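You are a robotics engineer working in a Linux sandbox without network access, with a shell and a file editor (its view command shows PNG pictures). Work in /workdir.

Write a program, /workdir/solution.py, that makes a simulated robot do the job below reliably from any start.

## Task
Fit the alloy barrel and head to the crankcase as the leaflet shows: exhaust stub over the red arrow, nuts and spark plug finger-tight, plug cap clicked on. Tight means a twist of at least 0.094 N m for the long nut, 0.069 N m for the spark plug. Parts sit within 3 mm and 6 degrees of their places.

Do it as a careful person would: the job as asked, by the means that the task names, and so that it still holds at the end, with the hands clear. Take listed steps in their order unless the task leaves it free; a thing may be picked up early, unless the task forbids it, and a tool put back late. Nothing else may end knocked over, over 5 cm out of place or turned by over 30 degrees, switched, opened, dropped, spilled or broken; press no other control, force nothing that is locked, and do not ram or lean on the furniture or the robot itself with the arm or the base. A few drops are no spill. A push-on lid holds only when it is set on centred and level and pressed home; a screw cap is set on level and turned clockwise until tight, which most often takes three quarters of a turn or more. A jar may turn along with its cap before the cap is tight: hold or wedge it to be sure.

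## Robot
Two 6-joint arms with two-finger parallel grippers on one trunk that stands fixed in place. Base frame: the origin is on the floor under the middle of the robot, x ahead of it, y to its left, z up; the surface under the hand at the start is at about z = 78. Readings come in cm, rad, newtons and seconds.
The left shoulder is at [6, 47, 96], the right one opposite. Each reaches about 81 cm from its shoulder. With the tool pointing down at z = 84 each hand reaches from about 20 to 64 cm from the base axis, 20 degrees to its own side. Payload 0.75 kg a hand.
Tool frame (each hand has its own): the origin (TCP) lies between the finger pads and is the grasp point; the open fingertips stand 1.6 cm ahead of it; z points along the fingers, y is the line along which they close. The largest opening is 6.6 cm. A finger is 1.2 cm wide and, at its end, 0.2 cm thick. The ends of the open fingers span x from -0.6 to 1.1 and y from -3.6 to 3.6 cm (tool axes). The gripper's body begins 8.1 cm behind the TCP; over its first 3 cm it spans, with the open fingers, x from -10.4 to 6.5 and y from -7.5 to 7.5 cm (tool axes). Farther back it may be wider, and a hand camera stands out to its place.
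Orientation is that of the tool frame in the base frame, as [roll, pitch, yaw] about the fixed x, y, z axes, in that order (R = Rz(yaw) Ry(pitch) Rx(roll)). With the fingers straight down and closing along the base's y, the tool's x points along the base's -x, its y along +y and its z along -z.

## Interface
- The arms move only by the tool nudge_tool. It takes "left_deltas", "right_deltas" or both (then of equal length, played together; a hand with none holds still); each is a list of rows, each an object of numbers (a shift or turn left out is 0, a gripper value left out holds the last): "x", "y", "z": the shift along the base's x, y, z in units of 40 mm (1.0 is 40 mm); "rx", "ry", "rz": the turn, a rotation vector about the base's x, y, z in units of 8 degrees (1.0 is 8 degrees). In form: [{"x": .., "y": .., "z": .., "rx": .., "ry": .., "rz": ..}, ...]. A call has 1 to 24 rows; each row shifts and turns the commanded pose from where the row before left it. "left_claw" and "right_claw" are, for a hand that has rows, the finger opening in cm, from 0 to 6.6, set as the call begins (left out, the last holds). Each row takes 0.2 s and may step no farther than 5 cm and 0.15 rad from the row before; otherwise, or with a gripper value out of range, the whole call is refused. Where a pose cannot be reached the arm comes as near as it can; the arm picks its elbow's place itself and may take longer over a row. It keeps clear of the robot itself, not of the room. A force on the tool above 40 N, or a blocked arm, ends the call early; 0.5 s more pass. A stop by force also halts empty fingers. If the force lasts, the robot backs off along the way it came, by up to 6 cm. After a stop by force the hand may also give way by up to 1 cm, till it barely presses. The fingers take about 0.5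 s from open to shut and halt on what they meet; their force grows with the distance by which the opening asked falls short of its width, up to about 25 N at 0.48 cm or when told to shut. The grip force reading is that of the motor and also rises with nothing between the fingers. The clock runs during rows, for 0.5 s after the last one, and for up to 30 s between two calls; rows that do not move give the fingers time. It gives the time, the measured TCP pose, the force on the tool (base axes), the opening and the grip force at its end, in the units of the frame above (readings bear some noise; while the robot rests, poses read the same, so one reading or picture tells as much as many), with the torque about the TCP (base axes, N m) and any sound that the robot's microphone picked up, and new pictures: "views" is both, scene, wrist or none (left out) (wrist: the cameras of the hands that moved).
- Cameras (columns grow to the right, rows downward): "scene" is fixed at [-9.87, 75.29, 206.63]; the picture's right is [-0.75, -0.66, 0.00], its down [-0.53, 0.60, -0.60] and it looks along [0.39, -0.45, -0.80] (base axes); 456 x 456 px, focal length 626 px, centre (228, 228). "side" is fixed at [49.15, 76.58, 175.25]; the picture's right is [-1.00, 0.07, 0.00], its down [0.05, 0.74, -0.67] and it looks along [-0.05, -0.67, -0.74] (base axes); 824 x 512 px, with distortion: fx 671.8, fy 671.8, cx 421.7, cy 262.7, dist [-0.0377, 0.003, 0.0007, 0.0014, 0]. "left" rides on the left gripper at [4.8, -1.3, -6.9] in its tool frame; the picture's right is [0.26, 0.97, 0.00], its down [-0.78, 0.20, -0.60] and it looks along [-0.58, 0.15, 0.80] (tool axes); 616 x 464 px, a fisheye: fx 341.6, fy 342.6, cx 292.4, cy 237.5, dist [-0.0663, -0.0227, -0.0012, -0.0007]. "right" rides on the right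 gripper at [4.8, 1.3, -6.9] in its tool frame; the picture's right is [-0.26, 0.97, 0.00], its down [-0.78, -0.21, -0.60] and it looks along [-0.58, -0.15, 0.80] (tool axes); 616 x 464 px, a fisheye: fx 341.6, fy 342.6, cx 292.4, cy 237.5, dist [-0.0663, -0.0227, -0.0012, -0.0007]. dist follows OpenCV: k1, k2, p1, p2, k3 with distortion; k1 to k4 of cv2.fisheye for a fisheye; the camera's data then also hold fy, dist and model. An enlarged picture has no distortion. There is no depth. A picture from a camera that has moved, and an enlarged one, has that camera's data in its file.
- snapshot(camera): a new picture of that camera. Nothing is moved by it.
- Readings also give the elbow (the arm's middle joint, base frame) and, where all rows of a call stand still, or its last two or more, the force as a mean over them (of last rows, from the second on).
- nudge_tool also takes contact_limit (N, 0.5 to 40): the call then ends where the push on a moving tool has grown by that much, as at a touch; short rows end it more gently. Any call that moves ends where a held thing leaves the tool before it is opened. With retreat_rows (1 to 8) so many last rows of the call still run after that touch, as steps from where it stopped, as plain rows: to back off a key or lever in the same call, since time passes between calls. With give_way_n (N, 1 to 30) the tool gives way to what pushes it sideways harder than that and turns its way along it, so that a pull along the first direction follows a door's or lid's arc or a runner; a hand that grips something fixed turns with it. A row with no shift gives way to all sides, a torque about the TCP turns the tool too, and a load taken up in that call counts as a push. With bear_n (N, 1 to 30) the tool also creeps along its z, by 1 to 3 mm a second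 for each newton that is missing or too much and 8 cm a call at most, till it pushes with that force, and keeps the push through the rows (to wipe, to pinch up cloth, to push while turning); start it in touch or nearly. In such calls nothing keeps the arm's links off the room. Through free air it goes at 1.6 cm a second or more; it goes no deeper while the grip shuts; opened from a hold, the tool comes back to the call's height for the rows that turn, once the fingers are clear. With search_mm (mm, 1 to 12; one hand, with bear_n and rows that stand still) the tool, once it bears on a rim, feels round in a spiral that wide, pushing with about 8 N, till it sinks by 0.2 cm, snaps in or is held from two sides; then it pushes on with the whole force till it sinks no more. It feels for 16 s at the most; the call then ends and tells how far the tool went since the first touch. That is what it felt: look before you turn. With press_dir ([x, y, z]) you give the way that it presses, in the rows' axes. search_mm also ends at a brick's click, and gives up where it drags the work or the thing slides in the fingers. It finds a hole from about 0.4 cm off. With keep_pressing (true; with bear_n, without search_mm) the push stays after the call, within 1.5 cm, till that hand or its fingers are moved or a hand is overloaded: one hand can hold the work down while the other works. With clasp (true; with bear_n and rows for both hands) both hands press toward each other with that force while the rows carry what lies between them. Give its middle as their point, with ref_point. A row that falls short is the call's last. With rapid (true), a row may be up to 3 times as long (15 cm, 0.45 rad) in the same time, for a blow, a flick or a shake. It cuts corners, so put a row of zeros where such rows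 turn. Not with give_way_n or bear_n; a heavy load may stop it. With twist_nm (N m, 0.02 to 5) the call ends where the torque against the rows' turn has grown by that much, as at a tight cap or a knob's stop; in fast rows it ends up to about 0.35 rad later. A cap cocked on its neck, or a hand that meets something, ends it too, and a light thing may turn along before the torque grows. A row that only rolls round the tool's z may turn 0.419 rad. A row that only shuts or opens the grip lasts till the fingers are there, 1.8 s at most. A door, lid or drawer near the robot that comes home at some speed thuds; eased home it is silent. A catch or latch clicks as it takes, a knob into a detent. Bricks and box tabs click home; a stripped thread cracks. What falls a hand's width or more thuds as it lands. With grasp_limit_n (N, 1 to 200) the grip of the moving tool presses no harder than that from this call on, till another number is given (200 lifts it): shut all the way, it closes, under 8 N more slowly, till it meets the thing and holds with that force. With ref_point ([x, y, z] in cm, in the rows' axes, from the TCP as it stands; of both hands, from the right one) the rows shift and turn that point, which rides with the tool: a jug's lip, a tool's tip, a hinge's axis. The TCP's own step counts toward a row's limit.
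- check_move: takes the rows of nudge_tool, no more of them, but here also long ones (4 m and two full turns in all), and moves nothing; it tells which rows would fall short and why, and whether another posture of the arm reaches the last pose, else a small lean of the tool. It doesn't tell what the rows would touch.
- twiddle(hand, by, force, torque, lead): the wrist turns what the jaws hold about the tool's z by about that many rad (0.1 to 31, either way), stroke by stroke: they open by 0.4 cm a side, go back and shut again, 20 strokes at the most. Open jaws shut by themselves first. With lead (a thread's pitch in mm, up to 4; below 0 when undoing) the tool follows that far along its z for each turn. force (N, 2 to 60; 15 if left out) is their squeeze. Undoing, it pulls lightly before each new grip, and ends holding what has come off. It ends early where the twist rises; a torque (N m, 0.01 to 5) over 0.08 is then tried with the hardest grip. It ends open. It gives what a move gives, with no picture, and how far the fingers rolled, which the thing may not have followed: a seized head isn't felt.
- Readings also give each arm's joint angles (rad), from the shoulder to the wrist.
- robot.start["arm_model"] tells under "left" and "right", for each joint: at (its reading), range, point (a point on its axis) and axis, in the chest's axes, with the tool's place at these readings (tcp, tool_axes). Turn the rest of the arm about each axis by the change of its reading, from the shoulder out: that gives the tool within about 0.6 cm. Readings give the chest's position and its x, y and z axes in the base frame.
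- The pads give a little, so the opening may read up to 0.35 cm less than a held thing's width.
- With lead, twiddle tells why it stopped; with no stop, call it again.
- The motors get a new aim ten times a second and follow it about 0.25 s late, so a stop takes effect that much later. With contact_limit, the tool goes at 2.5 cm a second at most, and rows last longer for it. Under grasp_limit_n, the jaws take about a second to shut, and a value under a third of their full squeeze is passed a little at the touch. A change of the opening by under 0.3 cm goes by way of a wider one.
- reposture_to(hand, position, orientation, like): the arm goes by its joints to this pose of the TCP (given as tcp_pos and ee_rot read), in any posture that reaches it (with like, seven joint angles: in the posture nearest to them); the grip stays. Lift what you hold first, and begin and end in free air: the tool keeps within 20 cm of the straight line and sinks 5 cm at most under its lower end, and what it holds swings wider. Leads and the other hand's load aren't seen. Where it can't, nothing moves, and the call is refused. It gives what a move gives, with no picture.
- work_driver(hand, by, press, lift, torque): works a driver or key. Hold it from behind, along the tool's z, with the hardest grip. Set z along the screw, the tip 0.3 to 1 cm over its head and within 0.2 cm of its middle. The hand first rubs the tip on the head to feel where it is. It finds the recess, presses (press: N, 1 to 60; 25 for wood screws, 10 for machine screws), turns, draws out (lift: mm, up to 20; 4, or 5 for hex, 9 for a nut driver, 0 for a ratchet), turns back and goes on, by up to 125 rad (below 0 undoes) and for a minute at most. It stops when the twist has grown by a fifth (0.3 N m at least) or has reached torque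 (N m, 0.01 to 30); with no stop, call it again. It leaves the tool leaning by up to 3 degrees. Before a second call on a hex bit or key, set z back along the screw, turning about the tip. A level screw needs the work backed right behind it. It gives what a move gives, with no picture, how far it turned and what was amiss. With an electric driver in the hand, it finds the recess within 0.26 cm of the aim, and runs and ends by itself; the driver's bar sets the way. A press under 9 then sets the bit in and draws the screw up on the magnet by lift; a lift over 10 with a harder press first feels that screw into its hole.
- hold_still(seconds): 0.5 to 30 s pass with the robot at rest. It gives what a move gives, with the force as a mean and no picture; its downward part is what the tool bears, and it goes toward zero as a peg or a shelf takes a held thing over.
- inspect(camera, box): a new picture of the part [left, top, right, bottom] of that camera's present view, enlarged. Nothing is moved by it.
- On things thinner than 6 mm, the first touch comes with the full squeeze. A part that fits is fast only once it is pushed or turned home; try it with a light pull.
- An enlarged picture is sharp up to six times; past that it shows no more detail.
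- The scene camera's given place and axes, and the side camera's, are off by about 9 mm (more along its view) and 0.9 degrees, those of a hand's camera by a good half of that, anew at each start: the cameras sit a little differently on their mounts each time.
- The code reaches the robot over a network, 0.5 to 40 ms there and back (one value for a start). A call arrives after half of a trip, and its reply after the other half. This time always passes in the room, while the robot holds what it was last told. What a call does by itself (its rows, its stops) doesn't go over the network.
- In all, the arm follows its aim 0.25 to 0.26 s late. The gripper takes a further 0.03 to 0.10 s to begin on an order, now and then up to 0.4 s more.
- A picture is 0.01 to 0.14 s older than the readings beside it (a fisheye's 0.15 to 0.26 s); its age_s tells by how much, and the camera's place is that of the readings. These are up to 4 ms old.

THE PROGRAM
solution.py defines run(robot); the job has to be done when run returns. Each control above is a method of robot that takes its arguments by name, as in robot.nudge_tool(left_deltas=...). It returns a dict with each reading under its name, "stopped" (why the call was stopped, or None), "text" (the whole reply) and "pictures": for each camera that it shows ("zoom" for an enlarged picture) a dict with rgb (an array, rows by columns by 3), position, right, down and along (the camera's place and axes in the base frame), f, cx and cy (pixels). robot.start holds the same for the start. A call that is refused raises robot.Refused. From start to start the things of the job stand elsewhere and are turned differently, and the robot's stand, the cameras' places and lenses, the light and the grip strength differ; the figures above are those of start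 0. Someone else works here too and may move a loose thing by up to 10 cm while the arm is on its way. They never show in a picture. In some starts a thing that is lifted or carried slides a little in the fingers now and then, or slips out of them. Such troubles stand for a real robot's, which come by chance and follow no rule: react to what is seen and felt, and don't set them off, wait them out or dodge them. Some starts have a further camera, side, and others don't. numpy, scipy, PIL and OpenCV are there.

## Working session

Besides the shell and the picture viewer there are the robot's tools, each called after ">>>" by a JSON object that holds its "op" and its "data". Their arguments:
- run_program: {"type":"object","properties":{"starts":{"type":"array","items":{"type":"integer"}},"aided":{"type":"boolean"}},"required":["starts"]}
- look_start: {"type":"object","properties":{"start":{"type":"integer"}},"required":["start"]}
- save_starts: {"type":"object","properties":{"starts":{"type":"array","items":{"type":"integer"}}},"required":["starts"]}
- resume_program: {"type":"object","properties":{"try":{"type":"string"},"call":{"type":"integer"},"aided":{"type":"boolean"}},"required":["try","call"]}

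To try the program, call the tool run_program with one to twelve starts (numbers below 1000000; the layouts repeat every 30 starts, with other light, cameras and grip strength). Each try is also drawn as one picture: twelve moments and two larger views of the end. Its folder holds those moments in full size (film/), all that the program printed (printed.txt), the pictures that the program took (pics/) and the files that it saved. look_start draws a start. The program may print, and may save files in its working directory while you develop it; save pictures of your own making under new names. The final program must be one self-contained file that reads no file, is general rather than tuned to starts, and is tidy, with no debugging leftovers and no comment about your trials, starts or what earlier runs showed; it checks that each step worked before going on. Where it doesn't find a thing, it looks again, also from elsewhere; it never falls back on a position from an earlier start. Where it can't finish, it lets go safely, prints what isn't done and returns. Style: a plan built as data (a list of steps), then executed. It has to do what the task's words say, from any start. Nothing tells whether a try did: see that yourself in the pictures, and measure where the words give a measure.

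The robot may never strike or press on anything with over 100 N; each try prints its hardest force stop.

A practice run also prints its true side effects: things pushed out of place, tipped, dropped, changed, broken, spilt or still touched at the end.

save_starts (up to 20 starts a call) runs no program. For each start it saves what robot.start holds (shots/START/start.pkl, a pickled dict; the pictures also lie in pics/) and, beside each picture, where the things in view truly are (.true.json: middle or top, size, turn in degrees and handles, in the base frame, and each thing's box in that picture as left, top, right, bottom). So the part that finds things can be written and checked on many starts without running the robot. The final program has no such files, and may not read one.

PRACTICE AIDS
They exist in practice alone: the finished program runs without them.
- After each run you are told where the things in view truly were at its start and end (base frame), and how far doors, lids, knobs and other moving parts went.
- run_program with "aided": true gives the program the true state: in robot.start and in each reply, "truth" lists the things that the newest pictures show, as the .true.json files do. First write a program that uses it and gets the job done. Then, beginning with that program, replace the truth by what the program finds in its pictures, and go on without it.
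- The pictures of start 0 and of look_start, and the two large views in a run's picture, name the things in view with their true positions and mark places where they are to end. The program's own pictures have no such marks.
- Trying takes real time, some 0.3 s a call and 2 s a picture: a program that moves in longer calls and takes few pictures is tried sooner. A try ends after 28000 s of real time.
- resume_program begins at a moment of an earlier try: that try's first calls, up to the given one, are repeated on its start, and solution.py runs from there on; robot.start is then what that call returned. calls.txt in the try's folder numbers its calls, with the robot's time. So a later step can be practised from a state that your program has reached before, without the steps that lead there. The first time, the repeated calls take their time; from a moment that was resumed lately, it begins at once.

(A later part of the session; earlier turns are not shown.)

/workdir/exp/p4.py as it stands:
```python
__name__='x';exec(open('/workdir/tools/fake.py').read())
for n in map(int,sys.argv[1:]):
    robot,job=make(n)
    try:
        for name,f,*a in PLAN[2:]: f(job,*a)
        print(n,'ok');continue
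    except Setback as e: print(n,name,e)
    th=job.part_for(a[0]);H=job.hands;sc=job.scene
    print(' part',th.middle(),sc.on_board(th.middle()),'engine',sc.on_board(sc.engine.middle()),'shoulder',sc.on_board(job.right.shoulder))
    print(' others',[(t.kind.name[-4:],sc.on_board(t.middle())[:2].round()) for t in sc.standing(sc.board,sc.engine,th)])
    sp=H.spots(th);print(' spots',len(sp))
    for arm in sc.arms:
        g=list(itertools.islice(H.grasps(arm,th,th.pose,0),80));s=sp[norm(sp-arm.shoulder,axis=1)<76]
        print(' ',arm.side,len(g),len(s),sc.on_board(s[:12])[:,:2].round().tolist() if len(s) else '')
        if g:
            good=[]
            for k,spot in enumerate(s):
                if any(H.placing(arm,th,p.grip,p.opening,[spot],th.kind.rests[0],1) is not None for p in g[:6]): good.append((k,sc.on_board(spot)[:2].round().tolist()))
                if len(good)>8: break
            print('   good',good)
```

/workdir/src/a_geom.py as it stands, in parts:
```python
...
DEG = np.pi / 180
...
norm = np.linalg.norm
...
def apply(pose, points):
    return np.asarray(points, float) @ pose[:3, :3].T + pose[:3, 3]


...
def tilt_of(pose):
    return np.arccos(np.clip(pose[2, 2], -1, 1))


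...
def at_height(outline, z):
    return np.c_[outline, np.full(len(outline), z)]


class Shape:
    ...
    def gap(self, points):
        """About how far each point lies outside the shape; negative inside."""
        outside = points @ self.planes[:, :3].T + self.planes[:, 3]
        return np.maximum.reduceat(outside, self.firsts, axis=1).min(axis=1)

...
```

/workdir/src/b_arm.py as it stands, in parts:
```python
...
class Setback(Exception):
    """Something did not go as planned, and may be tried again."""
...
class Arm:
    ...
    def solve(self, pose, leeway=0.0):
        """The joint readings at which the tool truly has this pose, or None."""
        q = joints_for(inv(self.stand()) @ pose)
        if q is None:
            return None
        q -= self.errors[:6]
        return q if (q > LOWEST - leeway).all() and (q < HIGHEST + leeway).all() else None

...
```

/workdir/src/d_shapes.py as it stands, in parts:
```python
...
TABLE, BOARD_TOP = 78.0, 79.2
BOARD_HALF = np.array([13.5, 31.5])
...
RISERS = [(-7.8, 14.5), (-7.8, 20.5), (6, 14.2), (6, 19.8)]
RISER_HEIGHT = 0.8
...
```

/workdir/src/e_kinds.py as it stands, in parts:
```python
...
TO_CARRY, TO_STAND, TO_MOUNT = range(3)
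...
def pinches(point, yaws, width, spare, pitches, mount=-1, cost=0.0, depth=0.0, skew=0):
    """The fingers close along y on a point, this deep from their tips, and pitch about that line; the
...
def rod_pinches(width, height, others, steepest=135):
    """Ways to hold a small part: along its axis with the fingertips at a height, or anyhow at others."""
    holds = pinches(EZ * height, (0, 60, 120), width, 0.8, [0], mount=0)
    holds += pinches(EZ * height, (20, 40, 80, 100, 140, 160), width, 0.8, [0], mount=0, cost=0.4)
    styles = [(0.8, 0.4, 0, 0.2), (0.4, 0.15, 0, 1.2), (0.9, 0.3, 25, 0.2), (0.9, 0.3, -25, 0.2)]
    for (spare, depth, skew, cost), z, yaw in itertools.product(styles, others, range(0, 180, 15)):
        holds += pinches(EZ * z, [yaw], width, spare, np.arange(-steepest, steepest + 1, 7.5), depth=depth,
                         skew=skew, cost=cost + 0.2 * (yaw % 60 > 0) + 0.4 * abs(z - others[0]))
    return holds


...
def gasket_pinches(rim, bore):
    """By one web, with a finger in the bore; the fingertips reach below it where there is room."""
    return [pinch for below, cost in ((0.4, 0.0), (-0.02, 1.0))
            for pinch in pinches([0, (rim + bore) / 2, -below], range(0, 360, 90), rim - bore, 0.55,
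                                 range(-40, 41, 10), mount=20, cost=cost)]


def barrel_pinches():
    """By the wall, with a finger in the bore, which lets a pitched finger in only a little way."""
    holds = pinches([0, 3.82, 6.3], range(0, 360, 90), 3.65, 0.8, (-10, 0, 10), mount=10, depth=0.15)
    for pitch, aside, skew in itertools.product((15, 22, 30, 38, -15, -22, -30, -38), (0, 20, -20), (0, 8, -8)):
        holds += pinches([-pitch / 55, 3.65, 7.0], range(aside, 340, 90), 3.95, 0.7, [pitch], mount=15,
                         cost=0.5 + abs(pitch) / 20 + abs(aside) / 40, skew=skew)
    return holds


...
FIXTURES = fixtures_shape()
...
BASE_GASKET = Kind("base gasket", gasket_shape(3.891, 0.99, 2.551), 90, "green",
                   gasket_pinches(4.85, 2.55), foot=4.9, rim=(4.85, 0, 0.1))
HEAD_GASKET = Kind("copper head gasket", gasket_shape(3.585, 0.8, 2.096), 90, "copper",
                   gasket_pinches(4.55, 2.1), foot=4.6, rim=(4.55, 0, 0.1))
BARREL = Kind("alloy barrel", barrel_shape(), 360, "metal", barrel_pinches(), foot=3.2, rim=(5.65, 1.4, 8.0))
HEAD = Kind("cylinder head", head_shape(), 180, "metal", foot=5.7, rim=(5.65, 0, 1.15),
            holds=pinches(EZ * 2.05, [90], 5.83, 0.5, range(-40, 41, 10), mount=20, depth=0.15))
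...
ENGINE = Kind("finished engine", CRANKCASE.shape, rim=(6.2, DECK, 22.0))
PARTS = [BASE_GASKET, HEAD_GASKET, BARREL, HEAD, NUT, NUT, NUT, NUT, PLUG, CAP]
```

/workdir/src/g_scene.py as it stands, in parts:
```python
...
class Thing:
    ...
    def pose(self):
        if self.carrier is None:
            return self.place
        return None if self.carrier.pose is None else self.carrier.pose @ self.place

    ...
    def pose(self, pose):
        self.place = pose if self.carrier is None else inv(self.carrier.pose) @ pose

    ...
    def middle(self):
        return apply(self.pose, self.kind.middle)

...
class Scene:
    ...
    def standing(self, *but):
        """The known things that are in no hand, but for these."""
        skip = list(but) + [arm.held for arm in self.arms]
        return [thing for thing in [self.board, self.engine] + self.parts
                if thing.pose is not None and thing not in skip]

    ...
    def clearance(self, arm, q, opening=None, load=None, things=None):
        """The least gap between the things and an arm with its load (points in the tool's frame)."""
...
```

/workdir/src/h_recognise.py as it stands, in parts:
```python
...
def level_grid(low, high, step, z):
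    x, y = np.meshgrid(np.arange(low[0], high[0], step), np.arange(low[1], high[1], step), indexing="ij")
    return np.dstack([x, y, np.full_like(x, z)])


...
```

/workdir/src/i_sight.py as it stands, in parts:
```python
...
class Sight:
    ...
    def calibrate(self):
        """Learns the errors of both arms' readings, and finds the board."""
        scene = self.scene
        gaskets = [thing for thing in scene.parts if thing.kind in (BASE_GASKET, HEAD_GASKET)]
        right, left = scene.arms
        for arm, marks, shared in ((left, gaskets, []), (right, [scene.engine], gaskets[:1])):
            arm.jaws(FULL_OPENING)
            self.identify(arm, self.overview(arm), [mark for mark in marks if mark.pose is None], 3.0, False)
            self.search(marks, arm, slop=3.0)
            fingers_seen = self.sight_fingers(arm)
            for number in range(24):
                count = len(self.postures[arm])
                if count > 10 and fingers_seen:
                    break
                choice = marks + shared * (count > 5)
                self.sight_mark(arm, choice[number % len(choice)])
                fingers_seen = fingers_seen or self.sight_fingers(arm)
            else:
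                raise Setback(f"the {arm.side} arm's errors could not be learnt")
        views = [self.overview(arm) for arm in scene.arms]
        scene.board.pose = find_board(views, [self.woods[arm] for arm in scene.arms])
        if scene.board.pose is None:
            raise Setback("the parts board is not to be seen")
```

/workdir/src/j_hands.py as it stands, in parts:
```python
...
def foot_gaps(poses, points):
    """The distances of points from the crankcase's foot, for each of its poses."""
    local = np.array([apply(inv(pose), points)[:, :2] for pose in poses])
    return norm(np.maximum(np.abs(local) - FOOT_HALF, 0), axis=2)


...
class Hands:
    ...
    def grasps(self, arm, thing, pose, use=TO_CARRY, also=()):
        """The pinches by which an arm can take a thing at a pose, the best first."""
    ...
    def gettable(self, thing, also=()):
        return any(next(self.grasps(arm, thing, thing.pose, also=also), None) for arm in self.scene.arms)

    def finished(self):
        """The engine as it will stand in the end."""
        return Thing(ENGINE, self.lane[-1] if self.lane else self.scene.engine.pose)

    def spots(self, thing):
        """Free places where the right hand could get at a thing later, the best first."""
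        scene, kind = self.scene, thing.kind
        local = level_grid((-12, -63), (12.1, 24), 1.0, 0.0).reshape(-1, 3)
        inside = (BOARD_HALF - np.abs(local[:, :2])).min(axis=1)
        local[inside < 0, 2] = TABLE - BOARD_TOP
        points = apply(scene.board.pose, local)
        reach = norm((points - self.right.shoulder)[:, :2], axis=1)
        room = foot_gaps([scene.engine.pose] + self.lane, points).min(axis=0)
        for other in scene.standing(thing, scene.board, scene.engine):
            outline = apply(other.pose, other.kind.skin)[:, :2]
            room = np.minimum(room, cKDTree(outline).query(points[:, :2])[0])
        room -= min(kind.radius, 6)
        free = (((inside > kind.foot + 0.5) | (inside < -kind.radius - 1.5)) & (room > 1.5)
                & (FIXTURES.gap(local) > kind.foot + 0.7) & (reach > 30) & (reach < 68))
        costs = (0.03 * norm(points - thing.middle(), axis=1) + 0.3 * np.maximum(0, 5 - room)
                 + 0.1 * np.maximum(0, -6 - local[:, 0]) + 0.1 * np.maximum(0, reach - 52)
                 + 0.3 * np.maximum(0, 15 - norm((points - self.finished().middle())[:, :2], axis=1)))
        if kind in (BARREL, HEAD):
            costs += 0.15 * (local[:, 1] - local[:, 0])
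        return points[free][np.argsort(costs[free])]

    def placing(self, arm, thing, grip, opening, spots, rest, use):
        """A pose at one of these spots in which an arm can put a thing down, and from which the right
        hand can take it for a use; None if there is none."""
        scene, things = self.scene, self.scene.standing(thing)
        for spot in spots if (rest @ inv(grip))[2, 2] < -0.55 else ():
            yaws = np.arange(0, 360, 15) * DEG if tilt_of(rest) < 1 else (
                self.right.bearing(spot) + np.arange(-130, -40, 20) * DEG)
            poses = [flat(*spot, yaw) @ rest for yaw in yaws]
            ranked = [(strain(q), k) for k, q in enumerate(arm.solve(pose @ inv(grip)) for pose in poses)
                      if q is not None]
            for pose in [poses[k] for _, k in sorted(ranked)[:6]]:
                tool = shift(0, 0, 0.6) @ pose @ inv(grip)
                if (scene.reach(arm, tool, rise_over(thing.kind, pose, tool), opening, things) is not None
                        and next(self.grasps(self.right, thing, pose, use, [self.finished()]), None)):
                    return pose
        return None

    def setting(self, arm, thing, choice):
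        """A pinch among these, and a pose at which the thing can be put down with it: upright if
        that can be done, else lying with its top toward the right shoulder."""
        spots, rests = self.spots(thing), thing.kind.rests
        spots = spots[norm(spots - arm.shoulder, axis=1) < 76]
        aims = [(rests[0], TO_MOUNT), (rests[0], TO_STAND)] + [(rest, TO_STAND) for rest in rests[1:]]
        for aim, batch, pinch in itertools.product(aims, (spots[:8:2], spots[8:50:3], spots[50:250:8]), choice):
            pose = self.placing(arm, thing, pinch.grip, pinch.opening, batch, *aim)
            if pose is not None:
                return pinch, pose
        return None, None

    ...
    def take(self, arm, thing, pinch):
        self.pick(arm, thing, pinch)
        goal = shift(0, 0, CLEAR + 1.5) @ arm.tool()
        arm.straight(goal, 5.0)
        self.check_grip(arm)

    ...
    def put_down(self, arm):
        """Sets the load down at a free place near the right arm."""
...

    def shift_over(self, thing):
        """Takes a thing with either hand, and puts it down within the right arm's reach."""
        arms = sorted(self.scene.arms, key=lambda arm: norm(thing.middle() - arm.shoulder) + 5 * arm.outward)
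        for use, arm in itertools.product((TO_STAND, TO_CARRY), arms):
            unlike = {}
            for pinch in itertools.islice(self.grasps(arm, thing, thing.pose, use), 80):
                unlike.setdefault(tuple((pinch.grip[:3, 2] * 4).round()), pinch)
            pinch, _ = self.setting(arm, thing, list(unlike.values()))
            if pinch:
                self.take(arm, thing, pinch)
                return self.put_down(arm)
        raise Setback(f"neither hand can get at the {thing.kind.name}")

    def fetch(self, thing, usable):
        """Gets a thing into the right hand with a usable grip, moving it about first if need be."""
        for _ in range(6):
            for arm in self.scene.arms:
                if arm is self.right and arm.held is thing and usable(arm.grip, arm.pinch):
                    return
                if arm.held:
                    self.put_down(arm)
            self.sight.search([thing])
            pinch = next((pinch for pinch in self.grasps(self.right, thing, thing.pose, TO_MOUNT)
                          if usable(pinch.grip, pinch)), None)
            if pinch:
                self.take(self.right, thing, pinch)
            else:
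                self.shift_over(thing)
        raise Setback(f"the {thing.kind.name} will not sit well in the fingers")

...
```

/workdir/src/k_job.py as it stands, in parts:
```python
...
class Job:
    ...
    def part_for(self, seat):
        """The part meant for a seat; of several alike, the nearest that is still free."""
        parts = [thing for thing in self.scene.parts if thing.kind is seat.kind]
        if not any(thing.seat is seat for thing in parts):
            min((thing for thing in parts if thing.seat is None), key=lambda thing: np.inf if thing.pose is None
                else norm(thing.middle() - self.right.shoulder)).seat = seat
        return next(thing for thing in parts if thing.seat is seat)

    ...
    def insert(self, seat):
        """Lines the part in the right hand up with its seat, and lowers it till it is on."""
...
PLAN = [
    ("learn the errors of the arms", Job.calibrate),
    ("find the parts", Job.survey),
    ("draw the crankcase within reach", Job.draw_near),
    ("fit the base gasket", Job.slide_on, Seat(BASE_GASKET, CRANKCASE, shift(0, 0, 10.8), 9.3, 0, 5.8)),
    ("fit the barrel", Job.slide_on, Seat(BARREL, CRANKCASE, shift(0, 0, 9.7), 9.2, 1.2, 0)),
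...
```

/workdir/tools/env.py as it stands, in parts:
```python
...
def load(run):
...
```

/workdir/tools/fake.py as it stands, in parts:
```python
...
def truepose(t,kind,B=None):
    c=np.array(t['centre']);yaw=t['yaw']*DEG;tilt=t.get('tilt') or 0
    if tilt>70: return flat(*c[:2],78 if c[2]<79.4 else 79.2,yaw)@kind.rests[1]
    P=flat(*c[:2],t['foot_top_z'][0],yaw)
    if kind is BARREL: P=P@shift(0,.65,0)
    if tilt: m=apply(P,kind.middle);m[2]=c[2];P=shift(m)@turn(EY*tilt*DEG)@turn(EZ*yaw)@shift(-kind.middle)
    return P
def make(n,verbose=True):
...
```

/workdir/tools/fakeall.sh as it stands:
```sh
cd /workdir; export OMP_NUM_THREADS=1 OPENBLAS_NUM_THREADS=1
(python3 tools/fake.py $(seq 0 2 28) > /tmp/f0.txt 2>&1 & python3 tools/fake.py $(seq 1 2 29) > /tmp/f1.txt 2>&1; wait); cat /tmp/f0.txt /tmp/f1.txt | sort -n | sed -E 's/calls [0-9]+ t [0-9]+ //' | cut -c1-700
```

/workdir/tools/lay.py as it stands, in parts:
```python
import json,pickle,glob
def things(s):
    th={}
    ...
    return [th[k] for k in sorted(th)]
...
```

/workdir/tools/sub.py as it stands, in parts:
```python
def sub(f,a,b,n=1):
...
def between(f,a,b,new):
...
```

```bash
cd /workdir && export OMP_NUM_THREADS=1 OPENBLAS_NUM_THREADS=1; cat tools/sub.py; python3 - <<'E'
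import sys;sys.path.insert(0,'tools');from sub import *
between('j','    def spots(self, thing):','    def placing(','''    def spots(self, arm, thing):
        """Free places where an arm could leave a thing for the right hand, the best first."""
        scene, kind = self.scene, thing.kind
        local = level_grid((-12, -63), (12.1, 24), 1.0, 0.0).reshape(-1, 3)
        inside = (BOARD_HALF - np.abs(local[:, :2])).min(axis=1)
        local[inside < 0, 2] = TABLE - BOARD_TOP
        local = local[((inside > kind.foot + 0.5) | (inside < -kind.radius - 1.5))
                      & (FIXTURES.gap(local) > kind.foot + 0.7)]
        if kind in GASKETS:
            local = np.r_[local, at_height(np.reshape(RISERS, (2, 2, 2)).mean(axis=1), RISER_HEIGHT)]
        points = apply(scene.board.pose, local)
        reach, from_left = (norm((points - other.shoulder)[:, :2], axis=1) for other in scene.arms)
        room = foot_gaps([scene.engine.pose] + self.lane, points).min(axis=0)
        for other in scene.standing(thing, scene.board, scene.engine):
            outline = apply(other.pose, other.kind.skin)[:, :2]
            room = np.minimum(room, cKDTree(outline).query(points[:, :2])[0])
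        room -= min(kind.radius, 6)
        costs = (0.03 * norm(points - thing.middle(), axis=1) + 0.3 * np.maximum(0, 5 - room)
                 + 0.1 * np.maximum(0, -6 - local[:, 0]) + 0.1 * np.maximum(0, reach - 52)
                 + 0.3 * np.maximum(0, 15 - norm((points - self.finished().middle())[:, :2], axis=1))
                 - 1.2 * (local[:, 2] > 0))
        if arm is self.right:
            free = (room > 1.5) & (reach > 30) & (reach < 66)
            costs += 0.2 * np.maximum(0, 82 - from_left)
        else:
            free = (room > 1.5) & (from_left < 75) & (reach < 72)
            costs += 0.3 * np.maximum(0, np.maximum(reach, from_left) - 64)
        if kind in (BARREL, HEAD):
            costs += 0.15 * (local[:, 1] - local[:, 0])
        return points[free][np.argsort(costs[free])]

''')
sub('j','''        spots, rests = self.spots(thing), thing.kind.rests
        spots = spots[norm(spots - arm.shoulder, axis=1) < 76]
''','''        spots, rests = self.spots(arm, thing), thing.kind.rests
''')
between('j','    def shift_over(self, thing):','    def fetch(','''    def shift_over(self, thing):
        """Takes a thing with either hand, and puts it down within the right arm's reach. Where that
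        cannot be done, it moves something that crowds the thing, or the place that both hands reach."""
        scene = self.scene
        crowded = scene.board.pose[:3, 3] * [0.95, 0, 1] if self.gettable(thing) else thing.middle()
        others = [other for other in scene.standing(scene.board, scene.engine, thing)
                  if other.carrier is None and norm(other.middle() - crowded) < 13 + other.kind.radius]
        for mover in [thing] + sorted(others, key=lambda other: norm(other.middle() - crowded)):
            arms = sorted(scene.arms, key=lambda arm: norm(mover.middle() - arm.shoulder) + 5 * arm.outward)
            for use, arm in itertools.product((TO_STAND, TO_CARRY), arms):
                unlike = {}
                for pinch in itertools.islice(self.grasps(arm, mover, mover.pose, use), 80):
                    unlike.setdefault(tuple((pinch.grip[:3, 2] * 8).round()), pinch)
                pinch, _ = self.setting(arm, mover, list(unlike.values()))
                if pinch:
                    self.take(arm, mover, pinch)
                    return self.put_down(arm)
        raise Setback(f"neither hand can get at the {thing.kind.name}")

''')
sub('j','''        for _ in range(6):
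            for arm in self.scene.arms:
                if arm is self.right and''','''        for _ in range(10):
            for arm in self.scene.arms:
                if arm is self.right and''')
sub('e','PARTS = [BASE_GASKET, HEAD_GASKET, BARREL,','GASKETS = [BASE_GASKET, HEAD_GASKET]\nPARTS = GASKETS + [BARREL,')
sub('i','if thing.kind in (BASE_GASKET, HEAD_GASKET)]','if thing.kind in GASKETS]')
E
bash tools/fakeall.sh
```

```text
def sub(f,a,b,n=1):
    f=f if '/' in f else __import__('glob').glob(f'/workdir/src/{f}_*.py')[0]
    s=open(f).read();assert a in s,(f,a);open(f,'w').write(s.replace(a,b,n))
def between(f,a,b,new):
    f=f if '/' in f else __import__('glob').glob(f'/workdir/src/{f}_*.py')[0]
    s=open(f).read();i=s.index(a);j=s.index(b,i+1) if b else len(s);open(f,'w').write(s[:i]+new+s[j:])
0 ok cpu 12 22
1 ok cpu 12 23
2 ok cpu 11 20
3 ok cpu 11 23
4 ok cpu 14 23
5 ok cpu 16 19
6 ok cpu 30 21
7 ok cpu 14 19
8 ok cpu 14 24
9 ok cpu 16 23
10 ok cpu 12 20
11 ok cpu 13 19
12 ok cpu 12 19
13 ok cpu 13 23
14 ok cpu 11 21
15 ok cpu 11 23
16 ok cpu 14 22
17 ok cpu 14 20
18 ok cpu 16 19
19 ok cpu 12 22
20 ok cpu 14 22
21 ok cpu 15 24
22 ok cpu 13 17
23 FAIL run a long nut down: neither hand can get at the long nut cpu 14 R:barrel(60,-24)L0>(56,-59) R:head(42,-16)L0>(53,-43) R:nut(40,-25)L0>(43,-36) L:nut(42,7)L0>(38,-0) R:crankc(54,4)L38>(53,-5) R:crankc(52,-4)L30>(51,-13) R:crankc(50,-13)L30>(43,-18) R:crankc(45,-19)L30>(43,-20) L:gasket(41,22)L10>(47,-2) R:gasket(47,-2)L0! R:barrel(56,-59)L0! L:gasket(55,21)L10>(48,-1) R:gasket(48,-1)L0! R:head(53,-43)L0! R:nut(43,-36)L0 R:nut(38,0)L0 L:nut(34,10)L8>(38,-5) R:nut(38,-5)L0
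24 ok cpu 11 17
25 ok cpu 11 21
26 ok cpu 12 22
27 FAIL fit the base gasket: neither hand can get at the base gasket cpu 14 R:barrel(66,-20)L22>(61,-64) R:head(47,-21)L0>(58,-47) R:crankc(59,-1)L38>(58,-10) R:crankc(57,-9)L30>(56,-18) R:crankc(55,-18)L30>(48,-24) R:crankc(50,-24)L30>(46,-26) L:nut(41,7)L8>(43,-2) R:nut(43,-2)L8>(48,-42)
28 ok cpu 16 21
29 ok cpu 11 19
```

```bash
cd /workdir && export OMP_NUM_THREADS=1 OPENBLAS_NUM_THREADS=1; sed -i 's/sp=H.spots(th);print(. spots.,len(sp))/pass/; s/s=sp\[norm(sp-arm.shoulder,axis=1)<76\]/s=H.spots(arm,th)/' exp/p4.py; python3 exp/p4.py 27 & python3 exp/p4.py 23 > /tmp/o.txt; wait; cat /tmp/o.txt; python3 tools/lay.py | grep -A1 -E "== (23|27) "; ls shots/23/pics shots/27/pics
```

```text
27 fit the base gasket neither hand can get at the base gasket
 part [46.2  16.5  80.05] [-7.8  17.5   0.85] engine [ -7.35 -25.63   9.96] shoulder [-48.02 -46.01  16.82]
 others [('sket', array([ 6., 17.])), ('rrel', array([  7., -63.])), ('head', array([  4., -46.])), (' nut', array([-16.,  13.])), (' nut', array([ -6., -41.])), (' nut', array([-13., -11.])), (' nut', array([-6., 30.])), ('plug', array([-4., 36.])), (' cap', array([-10.,  34.]))]
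  right 0 145 [[8.0, -13.0], [8.0, -12.0], [8.0, -14.0], [7.0, -12.0], [7.0, -13.0], [8.0, -15.0], [7.0, -11.0], [8.0, -26.0], [8.0, -25.0], [8.0, -24.0], [8.0, -23.0], [8.0, -22.0]]
  left 80 135 [[-3.0, 1.0], [-3.0, 0.0], [-2.0, 1.0], [-3.0, -1.0], [-2.0, 0.0], [-2.0, 2.0], [-1.0, 1.0], [-2.0, -1.0], [-1.0, 0.0], [-3.0, 4.0], [-2.0, 3.0], [-2.0, -2.0]]
   good []
23 run a long nut down neither hand can get at the long nut
 part [65.   -5.   78.65] [16.   -9.   -0.55] engine [ -5.75 -24.11   9.96] shoulder [-43.01 -50.99  16.8 ]
 others [('sket', array([ -6., -24.])), ('sket', array([ -6., -24.])), ('rrel', array([ -6., -24.])), ('head', array([ -6., -24.])), (' nut', array([ -3., -21.])), (' nut', array([ -3., -27.])), (' nut', array([ -9., -21.])), ('plug', array([-8.,  8.])), (' cap', array([-10.,  28.]))]
  right 0 864 [[6.0, -35.0], [6.0, -36.0], [5.0, -36.0], [7.0, -36.0], [7.0, -35.0], [7.0, -34.0], [7.0, -37.0], [6.0, -37.0], [5.0, -37.0], [7.0, -38.0], [4.0, -37.0], [6.0, -38.0]]
  left 0 372 [[-6.0, -9.0], [-7.0, -9.0], [-6.0, -8.0], [-5.0, -8.0], [-6.0, -7.0], [-5.0, -9.0], [-5.0, -7.0], [-4.0, -8.0], [-4.0, -7.0], [-6.0, -6.0], [-11.0, -10.0], [-7.0, -10.0]]
== 23 [31.7, 15.61, 104.97] [31.42, -16.09, 109.24] 96.0 True
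   BAR 60.0,-22.9,83.2 y-163.0 | BG 41.2,21.5,80.1 y-84.0 | CG 55.0,21.0,80.0 y-98.0 | CC 54.0,4.0,89.2 y-90.0 | HD 41.8,-16.0,80.7 y-85.0 | brd 49.0,4.0,79.3 y-90.0 | n 34.0,10.5,79.5 y78.0 | n 39.7,-25.1,80.7 y-162.0 | n 42.4,6.7,80.7 y78.0 | n 65.0,-5.0,78.6 y159.0 T90 | cap 39.5,32.5,81.7 y169.0 | sp 41.4,11.9,82.4 y28.0
--
== 27 [31.57, 15.91, 105.0] [27.6, -8.22, 104.92] 96.02 True
   BAR 65.1,-19.8,83.2 y-121.0 | BG 46.2,16.5,80.1 y-84.0 | CG 60.0,16.0,80.0 y-98.0 | CC 59.0,-1.0,89.2 y-90.0 | HD 46.8,-21.0,80.7 y-85.0 | brd 54.0,-1.0,79.3 y-90.0 | n 37.9,12.0,79.5 y24.0 | n 40.7,6.7,80.7 y-77.0 | n 41.3,-12.4,80.7 y-84.0 | n 48.2,29.5,80.7 y173.0 | cap 44.5,33.3,79.0 y-175.0 T90 | sp 50.0,35.3,81.2 y-153.0
shots/23/pics:
000_left.json
000_left.png
000_left.true.json
000_right.json
000_right.png
000_right.true.json
000_scene.json
000_scene.png
000_scene.true.json
000_side.json
000_side.png
000_side.true.json

shots/27/pics:
000_left.json
000_left.png
000_left.true.json
000_right.json
000_right.png
000_right.true.json
000_scene.json
000_scene.png
000_scene.true.json
000_side.json
000_side.png
000_side.true.json
```

```bash
cd /workdir && export OMP_NUM_THREADS=1 OPENBLAS_NUM_THREADS=1; python3 - <<'E'
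import sys;sys.path.insert(0,'tools');from sub import *
between('e','''    return [pinch for below, cost in ((0.4''','\n\ndef barrel_pinches','''    holds = []
    for pitch, (below, cost) in itertools.product(range(-40, 41, 10), ((0.4, 0.0), (-0.02, 1.0))):
        point = [0, (rim + bore) / 2, 0.54 * abs(math.sin(pitch * DEG)) - below]
        holds += pinches(point, range(0, 360, 90), rim - bore, 0.55, [pitch], mount=20 * (below > 0),
                         cost=cost * (1 + abs(pitch) / 10))
    return holds
''')
sub('e','''    styles = [(0.8, 0.4, 0, 0.2), (0.4, 0.15, 0, 1.2), (0.9, 0.3, 25, 0.2), (0.9, 0.3, -25, 0.2)]
''','''    styles = [(0.8, 0.4, 0, 0.2), (0.4, 0.15, 0, 1.2), (0.9, 0.3, 25, 0.2), (0.9, 0.3, -25, 0.2),
              (0.5, 0.1, 15, 1.5), (0.5, 0.1, -15, 1.5)]
''')
E
python3 tools/fake.py 27 0 & python3 tools/fake.py 23 6 > /tmp/o.txt; wait; cat /tmp/o.txt; python3 - <<'E'
import cv2,json
im=cv2.imread('/workdir/shots/23/pics/000_side.png')
for t in json.load(open('/workdir/shots/23/pics/000_side.true.json'))['things']:
    if t.get('tilt'): print(t)
cv2.imwrite('/workdir/pics/m.png',cv2.resize(im[200:400,250:500],None,fx=4,fy=4,interpolation=cv2.INTER_CUBIC))
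E
```

```text
27 ok cpu 11 calls 557 t 824 R:barrel(66,-20)L22>(61,-64) R:head(47,-21)L0>(58,-47) R:crankc(59,-1)L38>(58,-10) R:crankc(57,-9)L30>(56,-18) R:crankc(55,-18)L30>(48,-24) R:crankc(50,-24)L30>(46,-26) L:gasket(46,16)L30>(51,-5) R:gasket(51,-5)L0! R:barrel(61,-64)L0! L:gasket(60,16)L30>(51,-5) R:gasket(51,-5)L0! R:head(58,-47)L0! R:nut(41,-12)L0 L:nut(41,7)L8>(43,-2) R:nut(43,-2)L0 L:nut(38,12)L15>(43,-5) R:nut(43,-5)L0 L:nut(48,30)L7>(43,-2) R:nut(43,-2)L0 L:plug(50,35)L15>(43,-5) R:plug(43,-5)L0 L:cap(44,33)L45>(43,-6) R:cap(43,-6)L0!
0 ok cpu 12 calls 535 t 790 R:barrel(59,-28)L0>(61,-74) R:head(42,-37)L0>(58,-57) R:crankc(59,-11)L30>(58,-20) R:crankc(57,-19)L30>(55,-28) R:crankc(55,-28)L30>(48,-31) R:gasket(46,6)L20! R:barrel(61,-74)L10! L:gasket(60,6)L30>(46,6) R:gasket(46,6)L20! R:head(58,-57)L0! R:nut(38,-14)L0 R:nut(39,-4)L45>(48,-48) R:nut(48,-48)L0 R:nut(68,-13)L45>(58,-46) R:nut(58,-46)L0 L:nut(64,14)L30>(43,-5) R:nut(43,-5)L0 L:plug(55,20)L15>(43,-5) R:plug(43,-5)L0 L:cap(45,16)L15>(48,-1) R:cap(48,-1)L15>(53,-18) R:cap(53,-18)L0!
23 FAIL run a long nut down: neither hand can get at the long nut cpu 14 calls 342 t 509 R:barrel(60,-24)L0>(56,-59) R:head(42,-16)L0>(53,-43) R:nut(40,-25)L0>(43,-36) L:nut(42,7)L0>(38,-0) R:crankc(54,4)L38>(53,-5) R:crankc(52,-4)L30>(51,-13) R:crankc(50,-13)L30>(43,-18) R:crankc(45,-19)L30>(43,-20) L:gasket(41,22)L10>(47,-2) R:gasket(47,-2)L0! R:barrel(56,-59)L0! L:gasket(55,21)L10>(48,-1) R:gasket(48,-1)L0! R:head(53,-43)L0! R:nut(43,-36)L0 R:nut(38,0)L0 L:nut(34,10)L8>(38,-5) R:nut(38,-5)L0
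6 ok cpu 19 calls 522 t 763 R:barrel(58,-26)L0>(55,-60) R:head(38,-17)L0>(52,-44) R:crankc(59,-7)L29>(57,-16) R:crankc(56,-15)L30>(48,-17) R:crankc(49,-19)L30>(43,-19) L:gasket(40,20)L10>(51,1) R:gasket(51,1)L20>(38,-36) R:gasket(38,-36)L0! R:barrel(55,-60)L0! L:gasket(54,20)L10>(51,1) R:gasket(51,1)L20>(39,-36) R:gasket(39,-36)L0! R:head(52,-44)L0! R:nut(33,-2)L0 R:nut(43,-6)L0 R:nut(44,-3)L0 R:nut(41,4)L15>(54,-31) R:nut(54,-31)L0 L:plug(46,34)L7>(41,-3) R:plug(41,-3)L0 L:cap(56,33)L15>(42,-4) R:cap(42,-4)L0!
{'name': 'long nut', 'centre': [65.0, -5.0, 78.6], 'size': [1.3, 1.5, 3.0], 'yaw': 159.0, 'tilt': 90, 'foot_top_z': [78.0, 79.3], 'box': [485, 285, 497, 291]}
```

View /workdir/pics/m.png

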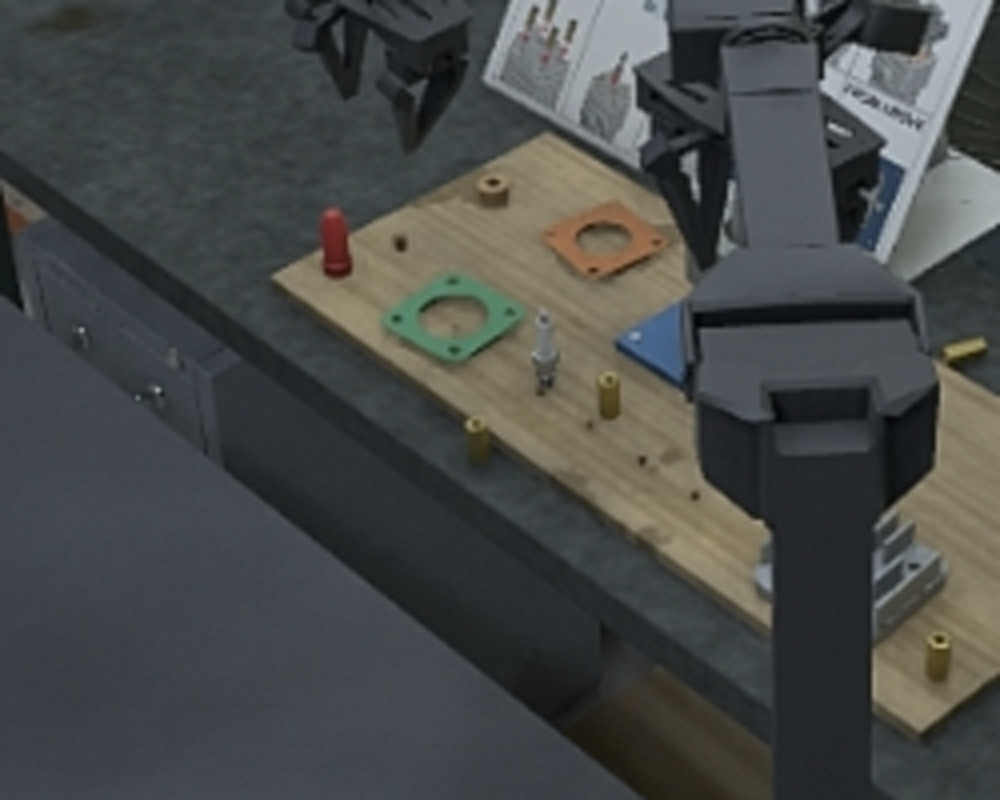

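```bash
cd /workdir && export OMP_NUM_THREADS=1 OPENBLAS_NUM_THREADS=1; python3 - <<'E'
import sys;sys.path.insert(0,'tools');from sub import *
sub('/workdir/tools/fake.py','else 79.2,yaw)@kind.rests[1]','else 79.2,yaw+np.pi/2)@kind.rests[1]')
E
python3 tools/lay.py | grep -oE "== [0-9]+|[a-z]+ [-0-9.,]+ y[-0-9.]+ T[5-9][0-9]" | tr '\n' ' '; echo
python3 tools/fake.py 27 0 1 5 10 & python3 tools/fake.py 23 15 17 19 > /tmp/o.txt; wait; cat /tmp/o.txt
```

```text
== 0 n 39.1,-3.5,78.7 y32.0 T90 == 1 n 33.7,24.7,78.6 y-127.0 T90 cap 33.9,33.2,79.0 y50.0 T90 == 2 == 3 == 4 == 5 n 30.7,22.6,78.6 y64.0 T90 == 6 == 7 == 8 == 9 == 10 n 38.2,23.3,78.6 y-33.0 T90 == 11 == 12 == 13 == 14 == 15 cap 63.9,23.6,79.0 y4.0 T90 == 16 == 17 n 43.6,29.5,78.7 y-13.0 T90 == 18 n 29.7,-13.6,79.5 y-74.0 T54 == 19 n 33.8,4.9,78.7 y119.0 T90 == 20 == 21 == 22 == 23 n 65.0,-5.0,78.6 y159.0 T90 == 24 == 25 == 26 == 27 cap 44.5,33.3,79.0 y-175.0 T90 == 28 == 29 == 30 n 39.1,-3.5,78.7 y32.0 T90 == 31 n 33.7,24.7,78.6 y-127.0 T90 cap 33.9,33.2,79.0 y50.0 T90 == 60 n 39.1,-3.5,78.7 y32.0 T90 == 61 n 33.7,24.6,78.6 y-127.0 T90 cap 33.9,33.2,79.0 y50.0 T90 
27 ok cpu 10 calls 556 t 824 23
0 ok cpu 11 calls 533 t 791 22
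1 ok cpu 12 calls 544 t 798 23
5 ok cpu 16 calls 474 t 697 19
10 ok cpu 12 calls 490 t 717 20
23 FAIL run a long nut down: neither hand can get at the long nut cpu 12 calls 345 t 511 R:barrel(60,-24)L0>(56,-59) R:head(42,-16)L0>(53,-43) R:nut(40,-25)L0>(43,-34) L:nut(42,7)L0>(38,-2) R:crankc(54,4)L38>(53,-5) R:crankc(52,-4)L30>(51,-13) R:crankc(50,-13)L30>(43,-19) R:crankc(45,-19)L30>(43,-20) L:gasket(41,22)L10>(48,-0) R:gasket(48,0)L0! R:barrel(56,-59)L0! L:gasket(55,21)L0>(46,-0) R:gasket(46,0)L0! R:head(53,-43)L0! R:nut(43,-34)L0 R:nut(38,-2)L0 L:nut(34,10)L8>(38,-5) R:nut(38,-5)L0
15 ok cpu 10 calls 546 t 797 23
17 ok cpu 12 calls 493 t 717 20
19 ok cpu 11 calls 534 t 793 22
```

```bash
cd /workdir && export OMP_NUM_THREADS=1 OPENBLAS_NUM_THREADS=1; python3 - <<'E'
import sys;sys.path.insert(0,'tools');from sub import *
sub('e','(0.5, 0.1, 15, 1.5), (0.5, 0.1, -15, 1.5)]','(1.1, 0.15, 40, 0.5), (1.1, 0.15, -40, 0.5)]')
E
python3 - <<'E'
import pickle
s=pickle.load(open('/workdir/shots/0/start.pkl','rb'));print(s['arm_model']['right']['range'])
E
python3 tools/fake.py 23; time python3 -c "exec(open('tools/env.py').read())"
```

```text
[[-3.05433, 3.05433], [-1.81514, 1.22173], [0.0, 0.0], [0.03491, 3.10669], [-3.05433, 3.05433], [-1.8326, 2.19911], [-3.05433, 3.05433]]
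23 FAIL run a long nut down: neither hand can get at the long nut cpu 13 calls 345 t 511 R:barrel(60,-24)L0>(56,-59) R:head(42,-16)L0>(53,-43) R:nut(40,-25)L0>(43,-34) L:nut(42,7)L0>(38,-2) R:crankc(54,4)L38>(53,-5) R:crankc(52,-4)L30>(51,-13) R:crankc(50,-13)L30>(43,-19) R:crankc(45,-19)L30>(43,-20) L:gasket(41,22)L10>(48,-0) R:gasket(48,0)L0! R:barrel(56,-59)L0! L:gasket(55,21)L0>(46,-0) R:gasket(46,0)L0! R:head(53,-43)L0! R:nut(43,-34)L0 R:nut(38,-2)L0 L:nut(34,10)L8>(38,-5) R:nut(38,-5)L0
real	0m1.414s
user	0m1.369s
sys	0m0.044s
```

```bash
cd /workdir && export OMP_NUM_THREADS=1 OPENBLAS_NUM_THREADS=1; cat > exp/p5.py <<'E'
__name__='x';exec(open('/workdir/tools/fake.py').read())
robot,job=make(23)
try:
    for name,f,*a in PLAN[2:]: f(job,*a)
except Setback as e: print(name,e)
th=job.part_for(a[0]);H=job.hands;sc=job.scene;arm=job.right
print(len(list(H.grasps(arm,th,th.pose))))
out=[]
for p in th.kind.holds:
    T=th.pose@p.pose
    if T[2,2]<-.4 and abs(T[2,1])<.6:
        q=arm.solve(T)
        if q is not None: out.append((sc.clearance(arm,q,p.opening,None,[sc.board]),sc.clearance(arm,q,p.opening,None,sc.standing(th,sc.board)),180-tilt_of(T)/DEG,T[2,1],p.cost,p.opening,q[1]))
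print(np.array(sorted(out)[::-1][:12]))
E
python3 exp/p5.py
```

```text
run a long nut down neither hand can get at the long nut
0
[[ 0.16 -4.29 45.    0.    3.95  3.5   1.15]
 [-0.05 -4.11 45.    0.    3.67  3.5   1.13]
 [-0.14 -4.27 41.12 -0.2   4.05  3.5   1.09]
 [-0.14 -4.45 41.12 -0.2   4.05  3.5   1.14]
 [-0.14 -4.47 41.12 -0.2   3.77  3.5   1.11]
 [-0.18 -4.5  41.12  0.2   4.05  3.5   1.16]
 [-0.18 -4.17 41.12  0.2   4.05  3.5   1.11]
 [-0.18 -4.4  41.12  0.2   3.77  3.5   1.13]
 [-0.18 -4.3  45.    0.    3.95  3.5   1.11]
 [-0.22 -4.68 48.31  0.2   4.    3.5   1.09]
 [-0.22 -4.89 48.31  0.2   3.72  3.5   1.07]
 [-0.22 -5.   48.31  0.2   4.    3.5   1.05]]
```

```bash
cd /workdir && export OMP_NUM_THREADS=1 OPENBLAS_NUM_THREADS=1; cat > exp/p5.py <<'E'
__name__='x';exec(open('/workdir/tools/fake.py').read())
robot,job=make(23)
H=job.hands;sc=job.scene;arm=job.right
th=[t for t in sc.parts if tilt_of(t.pose)>1][0]
print(len(list(H.grasps(arm,th,th.pose))))
out=[]
for p in th.kind.holds:
    T=th.pose@p.pose
    if T[2,2]<-.4 and abs(T[2,1])<.6:
        q=arm.solve(T)
        if q is not None: out.append((sc.clearance(arm,q,p.opening,None,[sc.board]),sc.clearance(arm,q,p.opening,None,[sc.engine]),sc.clearance(arm,q,p.opening,None,sc.standing(th,sc.board,sc.engine)),180-tilt_of(T)/DEG,T[2,1],p.cost,p.opening,q[1]))
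print(np.array(sorted(out)[::-1][:12]))
E
python3 exp/p5.py
```

```text
0
[[ 0.16 -1.12  0.24 45.    0.    3.95  3.5   1.15]
 [-0.05 -1.43  0.67 45.    0.    3.67  3.5   1.13]
 [-0.14  0.59 -1.22 41.12 -0.2   4.05  3.5   1.14]
 [-0.14  0.11 -0.42 41.12 -0.2   4.05  3.5   1.09]
 [-0.14  0.11 -0.85 41.12 -0.2   3.77  3.5   1.11]
 [-0.18  0.71 -0.58 41.12  0.2   4.05  3.5   1.16]
 [-0.18  0.41 -0.91 41.12  0.2   3.77  3.5   1.13]
 [-0.18  0.21 -0.48 41.12  0.2   4.05  3.5   1.11]
 [-0.18 -1.51  1.1  45.    0.    3.95  3.5   1.11]
 [-0.22 -0.28 -1.16 48.31  0.2   4.    3.5   1.09]
 [-0.22 -0.53 -0.73 48.31  0.2   3.72  3.5   1.07]
 [-0.22 -0.7  -0.3  48.31  0.2   4.    3.5   1.05]]
```

```bash
cd /workdir && export OMP_NUM_THREADS=1 OPENBLAS_NUM_THREADS=1; grep -h "examine" runs/02[0-9]*/log.txt runs/01[5-9]*/log.txt 2>/dev/null | grep -E "nut|plug" | sed -E 's/ +/ /g; s/\[ /[/g; s/ \]/]/g; s/, /,/g' | cut -c1-150 | awk '!s[$0]++' | head -70; ls runs | tr '\n' ' '
```

```text
003_start4 004_start0 005_start17 006_start17 006_start29 006_start7 007_start19 007_start28 007_start29 008_start4 009_start19 009_start28 009_start4 010_start120 010_start121 011_start120 011_start122 011_start125 011_start127 011_start129 011_start135 011_start138 011_start139 011_start142 011_start144 011_start147 012_start120 012_start135 013_start152 013_start155 013_start179 014_start152 015_start152 016_start152 017_start152 018_start152 019_start152 020_start152 021_start152 022_start152 023_start152 024_start152 025_start152 026_start152 027_start152 028_start152 029_start152 030_start152 031_start152 032_start152 033_start152 
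```

```bash
cd /workdir; ls runs/013_start152 runs/012_start120 | head -30 | tr '\n' ' '; grep -h "examine" runs/01[234]*/printed.txt 2>/dev/null | grep -E "nut|plug" | sed -E 's/ +/ /g; s/\[ /[/g; s/ \]/]/g; s/, /,/g' | cut -c1-150 | awk '!s[$0]++' | head -50
```

```text
runs/012_start120: calls.txt film film.png log.pkl pics printed.txt solution.py  runs/013_start152: calls.txt ck_0000.pkl ck_0102.pkl ck_0152.pkl ck_0168.pkl film film.png o_0006.jpg o_0007.jpg o_0008.jpg o_0017.jpg o_0020.jpg o_0024.jpg o_0027.jpg o_0031.jpg o_0034.jpg o_0038.jpg o_0041.jpg o_0045.jpg o_0049.jpg [113 180s] examine r long nut m0.66 n118 False [45.03 -8.97 80.47] y56.0 t0.8 | true [44.7,-8.9,80.7] y-1.0 t0 z[79.2,82.2]
[114 180s] examine r long nut m0.71 n126 True [28.96 -0.61 79.36] y19.0 t0.3 | true [28.7,-0.5,79.5] y78.0 t0 z[78.0,81.0]
[121 189s] examine r long nut m0.62 n96 False [44.95 -8.99 80.33] y-4.0 t0.2 | true [44.7,-8.9,80.7] y-1.0 t0 z[79.2,82.2]
[125 192s] examine r long nut m0.71 n115 True [45.02 -9.07 80.72] y59.3 t0.3 | true [44.7,-8.9,80.7] y-1.0 t0 z[79.2,82.2]
[133 201s] examine l spark plug m0.74 n165 True [40.78 27.47 80.92] y-2.1 t0.5 | true [40.2,27.6,81.2] y57.0 t0 z[78.0,84.4]
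[134 201s] examine l plug cap m0.59 n91 False [33.42 28.05 83.13] y-120.2 t21.2 | true [33.5,27.8,80.5] y-50.0 t0 z[78.0,83.0]
[135 201s] examine l long nut m0.87 n150 True [50.76 19.3 80.51] y16.9 t0.5 | true [50.1,19.5,80.7] y16.0 t0 z[79.2,82.2]
[136 201s] examine l long nut m0.82 n139 True [55.2 27.77 79.28] y28.7 t0.9 | true [54.5,27.9,79.5] y27.0 t0 z[78.0,81.0]
[148 216s] examine l plug cap m0.54 n94 False [33.32 27.99 83.2] y59.1 t11.6 | true [33.5,27.8,80.5] y-50.0 t0 z[78.0,83.0]
[152 219s] examine l plug cap m0.94 n156 True [33.52 29.44 83.97] y15.2 t1.7 | true [33.5,27.8,80.5] y-50.0 t0 z[78.0,83.0]
[114 184s] examine r long nut m0.62 n113 False [37.73 -40.47 80.59] y-11.9 t0.1 | true [37.6,-40.3,80.7] y109.0 t0 z[79.2,82.2]
[121 197s] examine r spark plug m0.11 n42 False [27.6 13.47 78.81] y90.3 t91.0 | true [53.6,21.5,81.2] y66.0 t0 z[78.0,84.4]
[122 197s] examine r plug cap m0.91 n153 True [28.89 2.75 83.68] y-164.6 t2.8 | true [28.0,6.2,80.5] y-114.0 t0 z[78.0,83.0]
[123 197s] examine r long nut m0.76 n140 True [40.05 -6.4 80.58] y12.5 t0.7 | true [39.6,-6.1,80.7] y-166.0 t0 z[79.2,82.2]
[124 197s] examine r long nut m0.71 n126 True [39.21 -13.26 80.53] y28.0 t0.5 | true [38.8,-13.0,80.7] y-31.0 t0 z[79.2,82.2]
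[125 197s] examine r long nut m0.40 n70 False [48.92 15.58 79.68] y-108.8 t89.9 | true [30.7,22.6,78.6] y64.0 t90 z[77.7,79.6]
[126 197s] examine r long nut m0.18 n38 False [40.25 16.84 79.82] y-11.0 t89.2 | true [30.7,22.6,78.6] y64.0 t90 z[77.7,79.6]
[130 202s] examine r long nut m0.77 n139 True [37.83 -40.53 80.59] y48.0 t0.2 | true [37.6,-40.3,80.7] y109.0 t0 z[79.2,82.2]
[134 206s] examine r long nut m0.34 n62 False [48.91 15.34 79.81] y80.1 t90.9 | true [30.7,22.6,78.6] y64.0 t90 z[77.7,79.6]
[135 206s] examine r long nut m0.20 n37 False [39.97 17.14 79.76] y2.1 t88.9 | true [30.7,22.6,78.6] y64.0 t90 z[77.7,79.6]
[139 209s] examine r spark plug m0.73 n96 False [54.16 21. 81.17] y5.1 t0.1 | true [53.6,21.5,81.2] y66.0 t0 z[78.0,84.4]
[140 209s] examine r long nut m0.72 n128 True [31.52 20.39 80.6] y74.3 t110.5 | true [30.7,22.6,78.6] y64.0 t90 z[77.7,79.6]
[152 224s] examine l spark plug m0.70 n173 True [54.49 21.01 80.93] y5.4 t1.6 | true [53.6,21.5,81.2] y66.0 t0 z[78.0,84.4]
[120 199s] examine r spark plug m0.45 n102 False [28.54 0.65 82.54] y19.1 t22.5 | true [37.9,24.0,82.4] y170.0 t0 z[79.2,85.6]
[121 199s] examine r long nut m0.60 n109 False [34.33 -11.49 80.58] y10.9 t0.1 | true [33.7,-11.7,80.7] y-169.0 t0 z[79.2,82.2]
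[122 199s] examine r long nut m0.82 n146 True [27.99 3.25 79.24] y37.7 t0.2 | true [27.5,3.1,79.5] y37.0 t0 z[78.0,81.0]
[129 207s] examine r spark plug m0.63 n154 False [38.25 24.45 82.01] y-8.8 t1.0 | true [37.9,24.0,82.4] y170.0 t0 z[79.2,85.6]
[130 207s] examine r plug cap m0.92 n81 False [51.9 25.75 82.99] y150.5 t2.2 | true [53.7,27.8,80.5] y120.0 t0 z[78.0,83.0]
[131 207s] examine r long nut m0.74 n105 True [50.24 28.41 78.76] y-42.7 t0.8 | true [49.7,27.6,79.5] y-103.0 t0 z[78.0,81.0]
[132 207s] examine r long nut m0.66 n121 False [34.27 -11.43 80.58] y15.9 t0.1 | true [33.7,-11.7,80.7] y-169.0 t0 z[79.2,82.2]
[133 207s] examine r long nut m0.79 n140 True [28.64 14.84 79.33] y-24.0 t0.4 | true [28.3,14.7,79.5] y35.0 t0 z[78.0,81.0]
[134 207s] examine r long nut m0.25 n52 False [47.76 21.2 79.86] y48.5 t90.0 | true [49.7,27.6,79.5] y-103.0 t0 z[78.0,81.0]
[135 207s] examine r long nut m0.24 n50 False [38.99 20.18 80.65] y16.3 t0.5 | true [28.3,14.7,79.5] y35.0 t0 z[78.0,81.0]
[142 216s] examine r long nut m0.61 n110 False [34.37 -11.31 80.47] y9.4 t0.6 | true [33.7,-11.7,80.7] y-169.0 t0 z[79.2,82.2]
[150 226s] examine l spark plug m0.64 n151 False [38.29 24.3 82.11] y-9.7 t0.2 | true [37.9,24.0,82.4] y170.0 t0 z[79.2,85.6]
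[151 226s] examine l plug cap m0.50 n87 False [51.54 28.12 83.68] y90.3 t7.8 | true [53.7,27.8,80.5] y120.0 t0 z[78.0,83.0]
[152 226s] examine l long nut m0.19 n40 False [48.14 22.14 79.84] y-15.6 t90.5 | true [49.7,27.6,79.5] y-103.0 t0 z[78.0,81.0]
[157 233s] examine r spark plug m0.05 n31 False [28.48 -8.15 78.8] y-5.6 t90.0 | true [37.9,24.0,82.4] y170.0 t0 z[79.2,85.6]
[158 233s] examine r long nut m0.66 n106 False [34.3 -11.48 80.42] y11.4 t0.4 | true [33.7,-11.7,80.7] y-169.0 t0 z[79.2,82.2]
[159 233s] examine r long nut m0.27 n24 False [49.21 23.04 79.86] y90.9 t90.1 | true [49.7,27.6,79.5] y-103.0 t0 z[78.0,81.0]
[163 237s] examine r spark plug m0.63 n157 False [38.24 24.47 82.17] y51.2 t0.6 | true [37.9,24.0,82.4] y170.0 t0 z[79.2,85.6]
[164 237s] examine r long nut m0.65 n118 False [34.33 -11.36 80.61] y12.5 t0.2 | true [33.7,-11.7,80.7] y-169.0 t0 z[79.2,82.2]
[165 237s] examine r long nut m0.35 n66 False [48.51 21.15 79.87] y58.0 t89.8 | true [49.7,27.6,79.5] y-103.0 t0 z[78.0,81.0]
[171 246s] examine l spark plug m0.33 n100 False [26.7 23.62 78.87] y-0.2 t89.1 | true [37.9,24.0,82.4] y170.0 t0 z[79.2,85.6]
[172 246s] examine l spark plug m0.69 n161 False [38.1 24.32 82.33] y49.2 t1.3 | true [37.9,24.0,82.4] y170.0 t0 z[79.2,85.6]
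[173 246s] examine l long nut m0.78 n142 True [34.23 -11.55 80.42] y16.2 t0.5 | true [33.7,-11.7,80.7] y-169.0 t0 z[79.2,82.2]
[177 250s] examine l spark plug m0.60 n133 False [38.25 24.2 82.08] y50.2 t0.6 | true [37.9,24.0,82.4] y170.0 t0 z[79.2,85.6]
[178 250s] examine l spark plug m0.14 n40 False [26.82 -5.79 80.74] y28.7 t21.3 | true [37.9,24.0,82.4] y170.0 t0 z[79.2,85.6]
[179 250s] examine l spark plug m0.15 n46 False [26.76 -2.85 80.36] y162.8 t54.5 | true [37.9,24.0,82.4] y170.0 t0 z[79.2,85.6]
[180 250s] examine l plug cap m0.76 n55 False [51.44 29.23 83.17] y-108.2 t28.8 | true [53.7,27.8,80.5] y120.0 t0 z[78.0,83.0]
```

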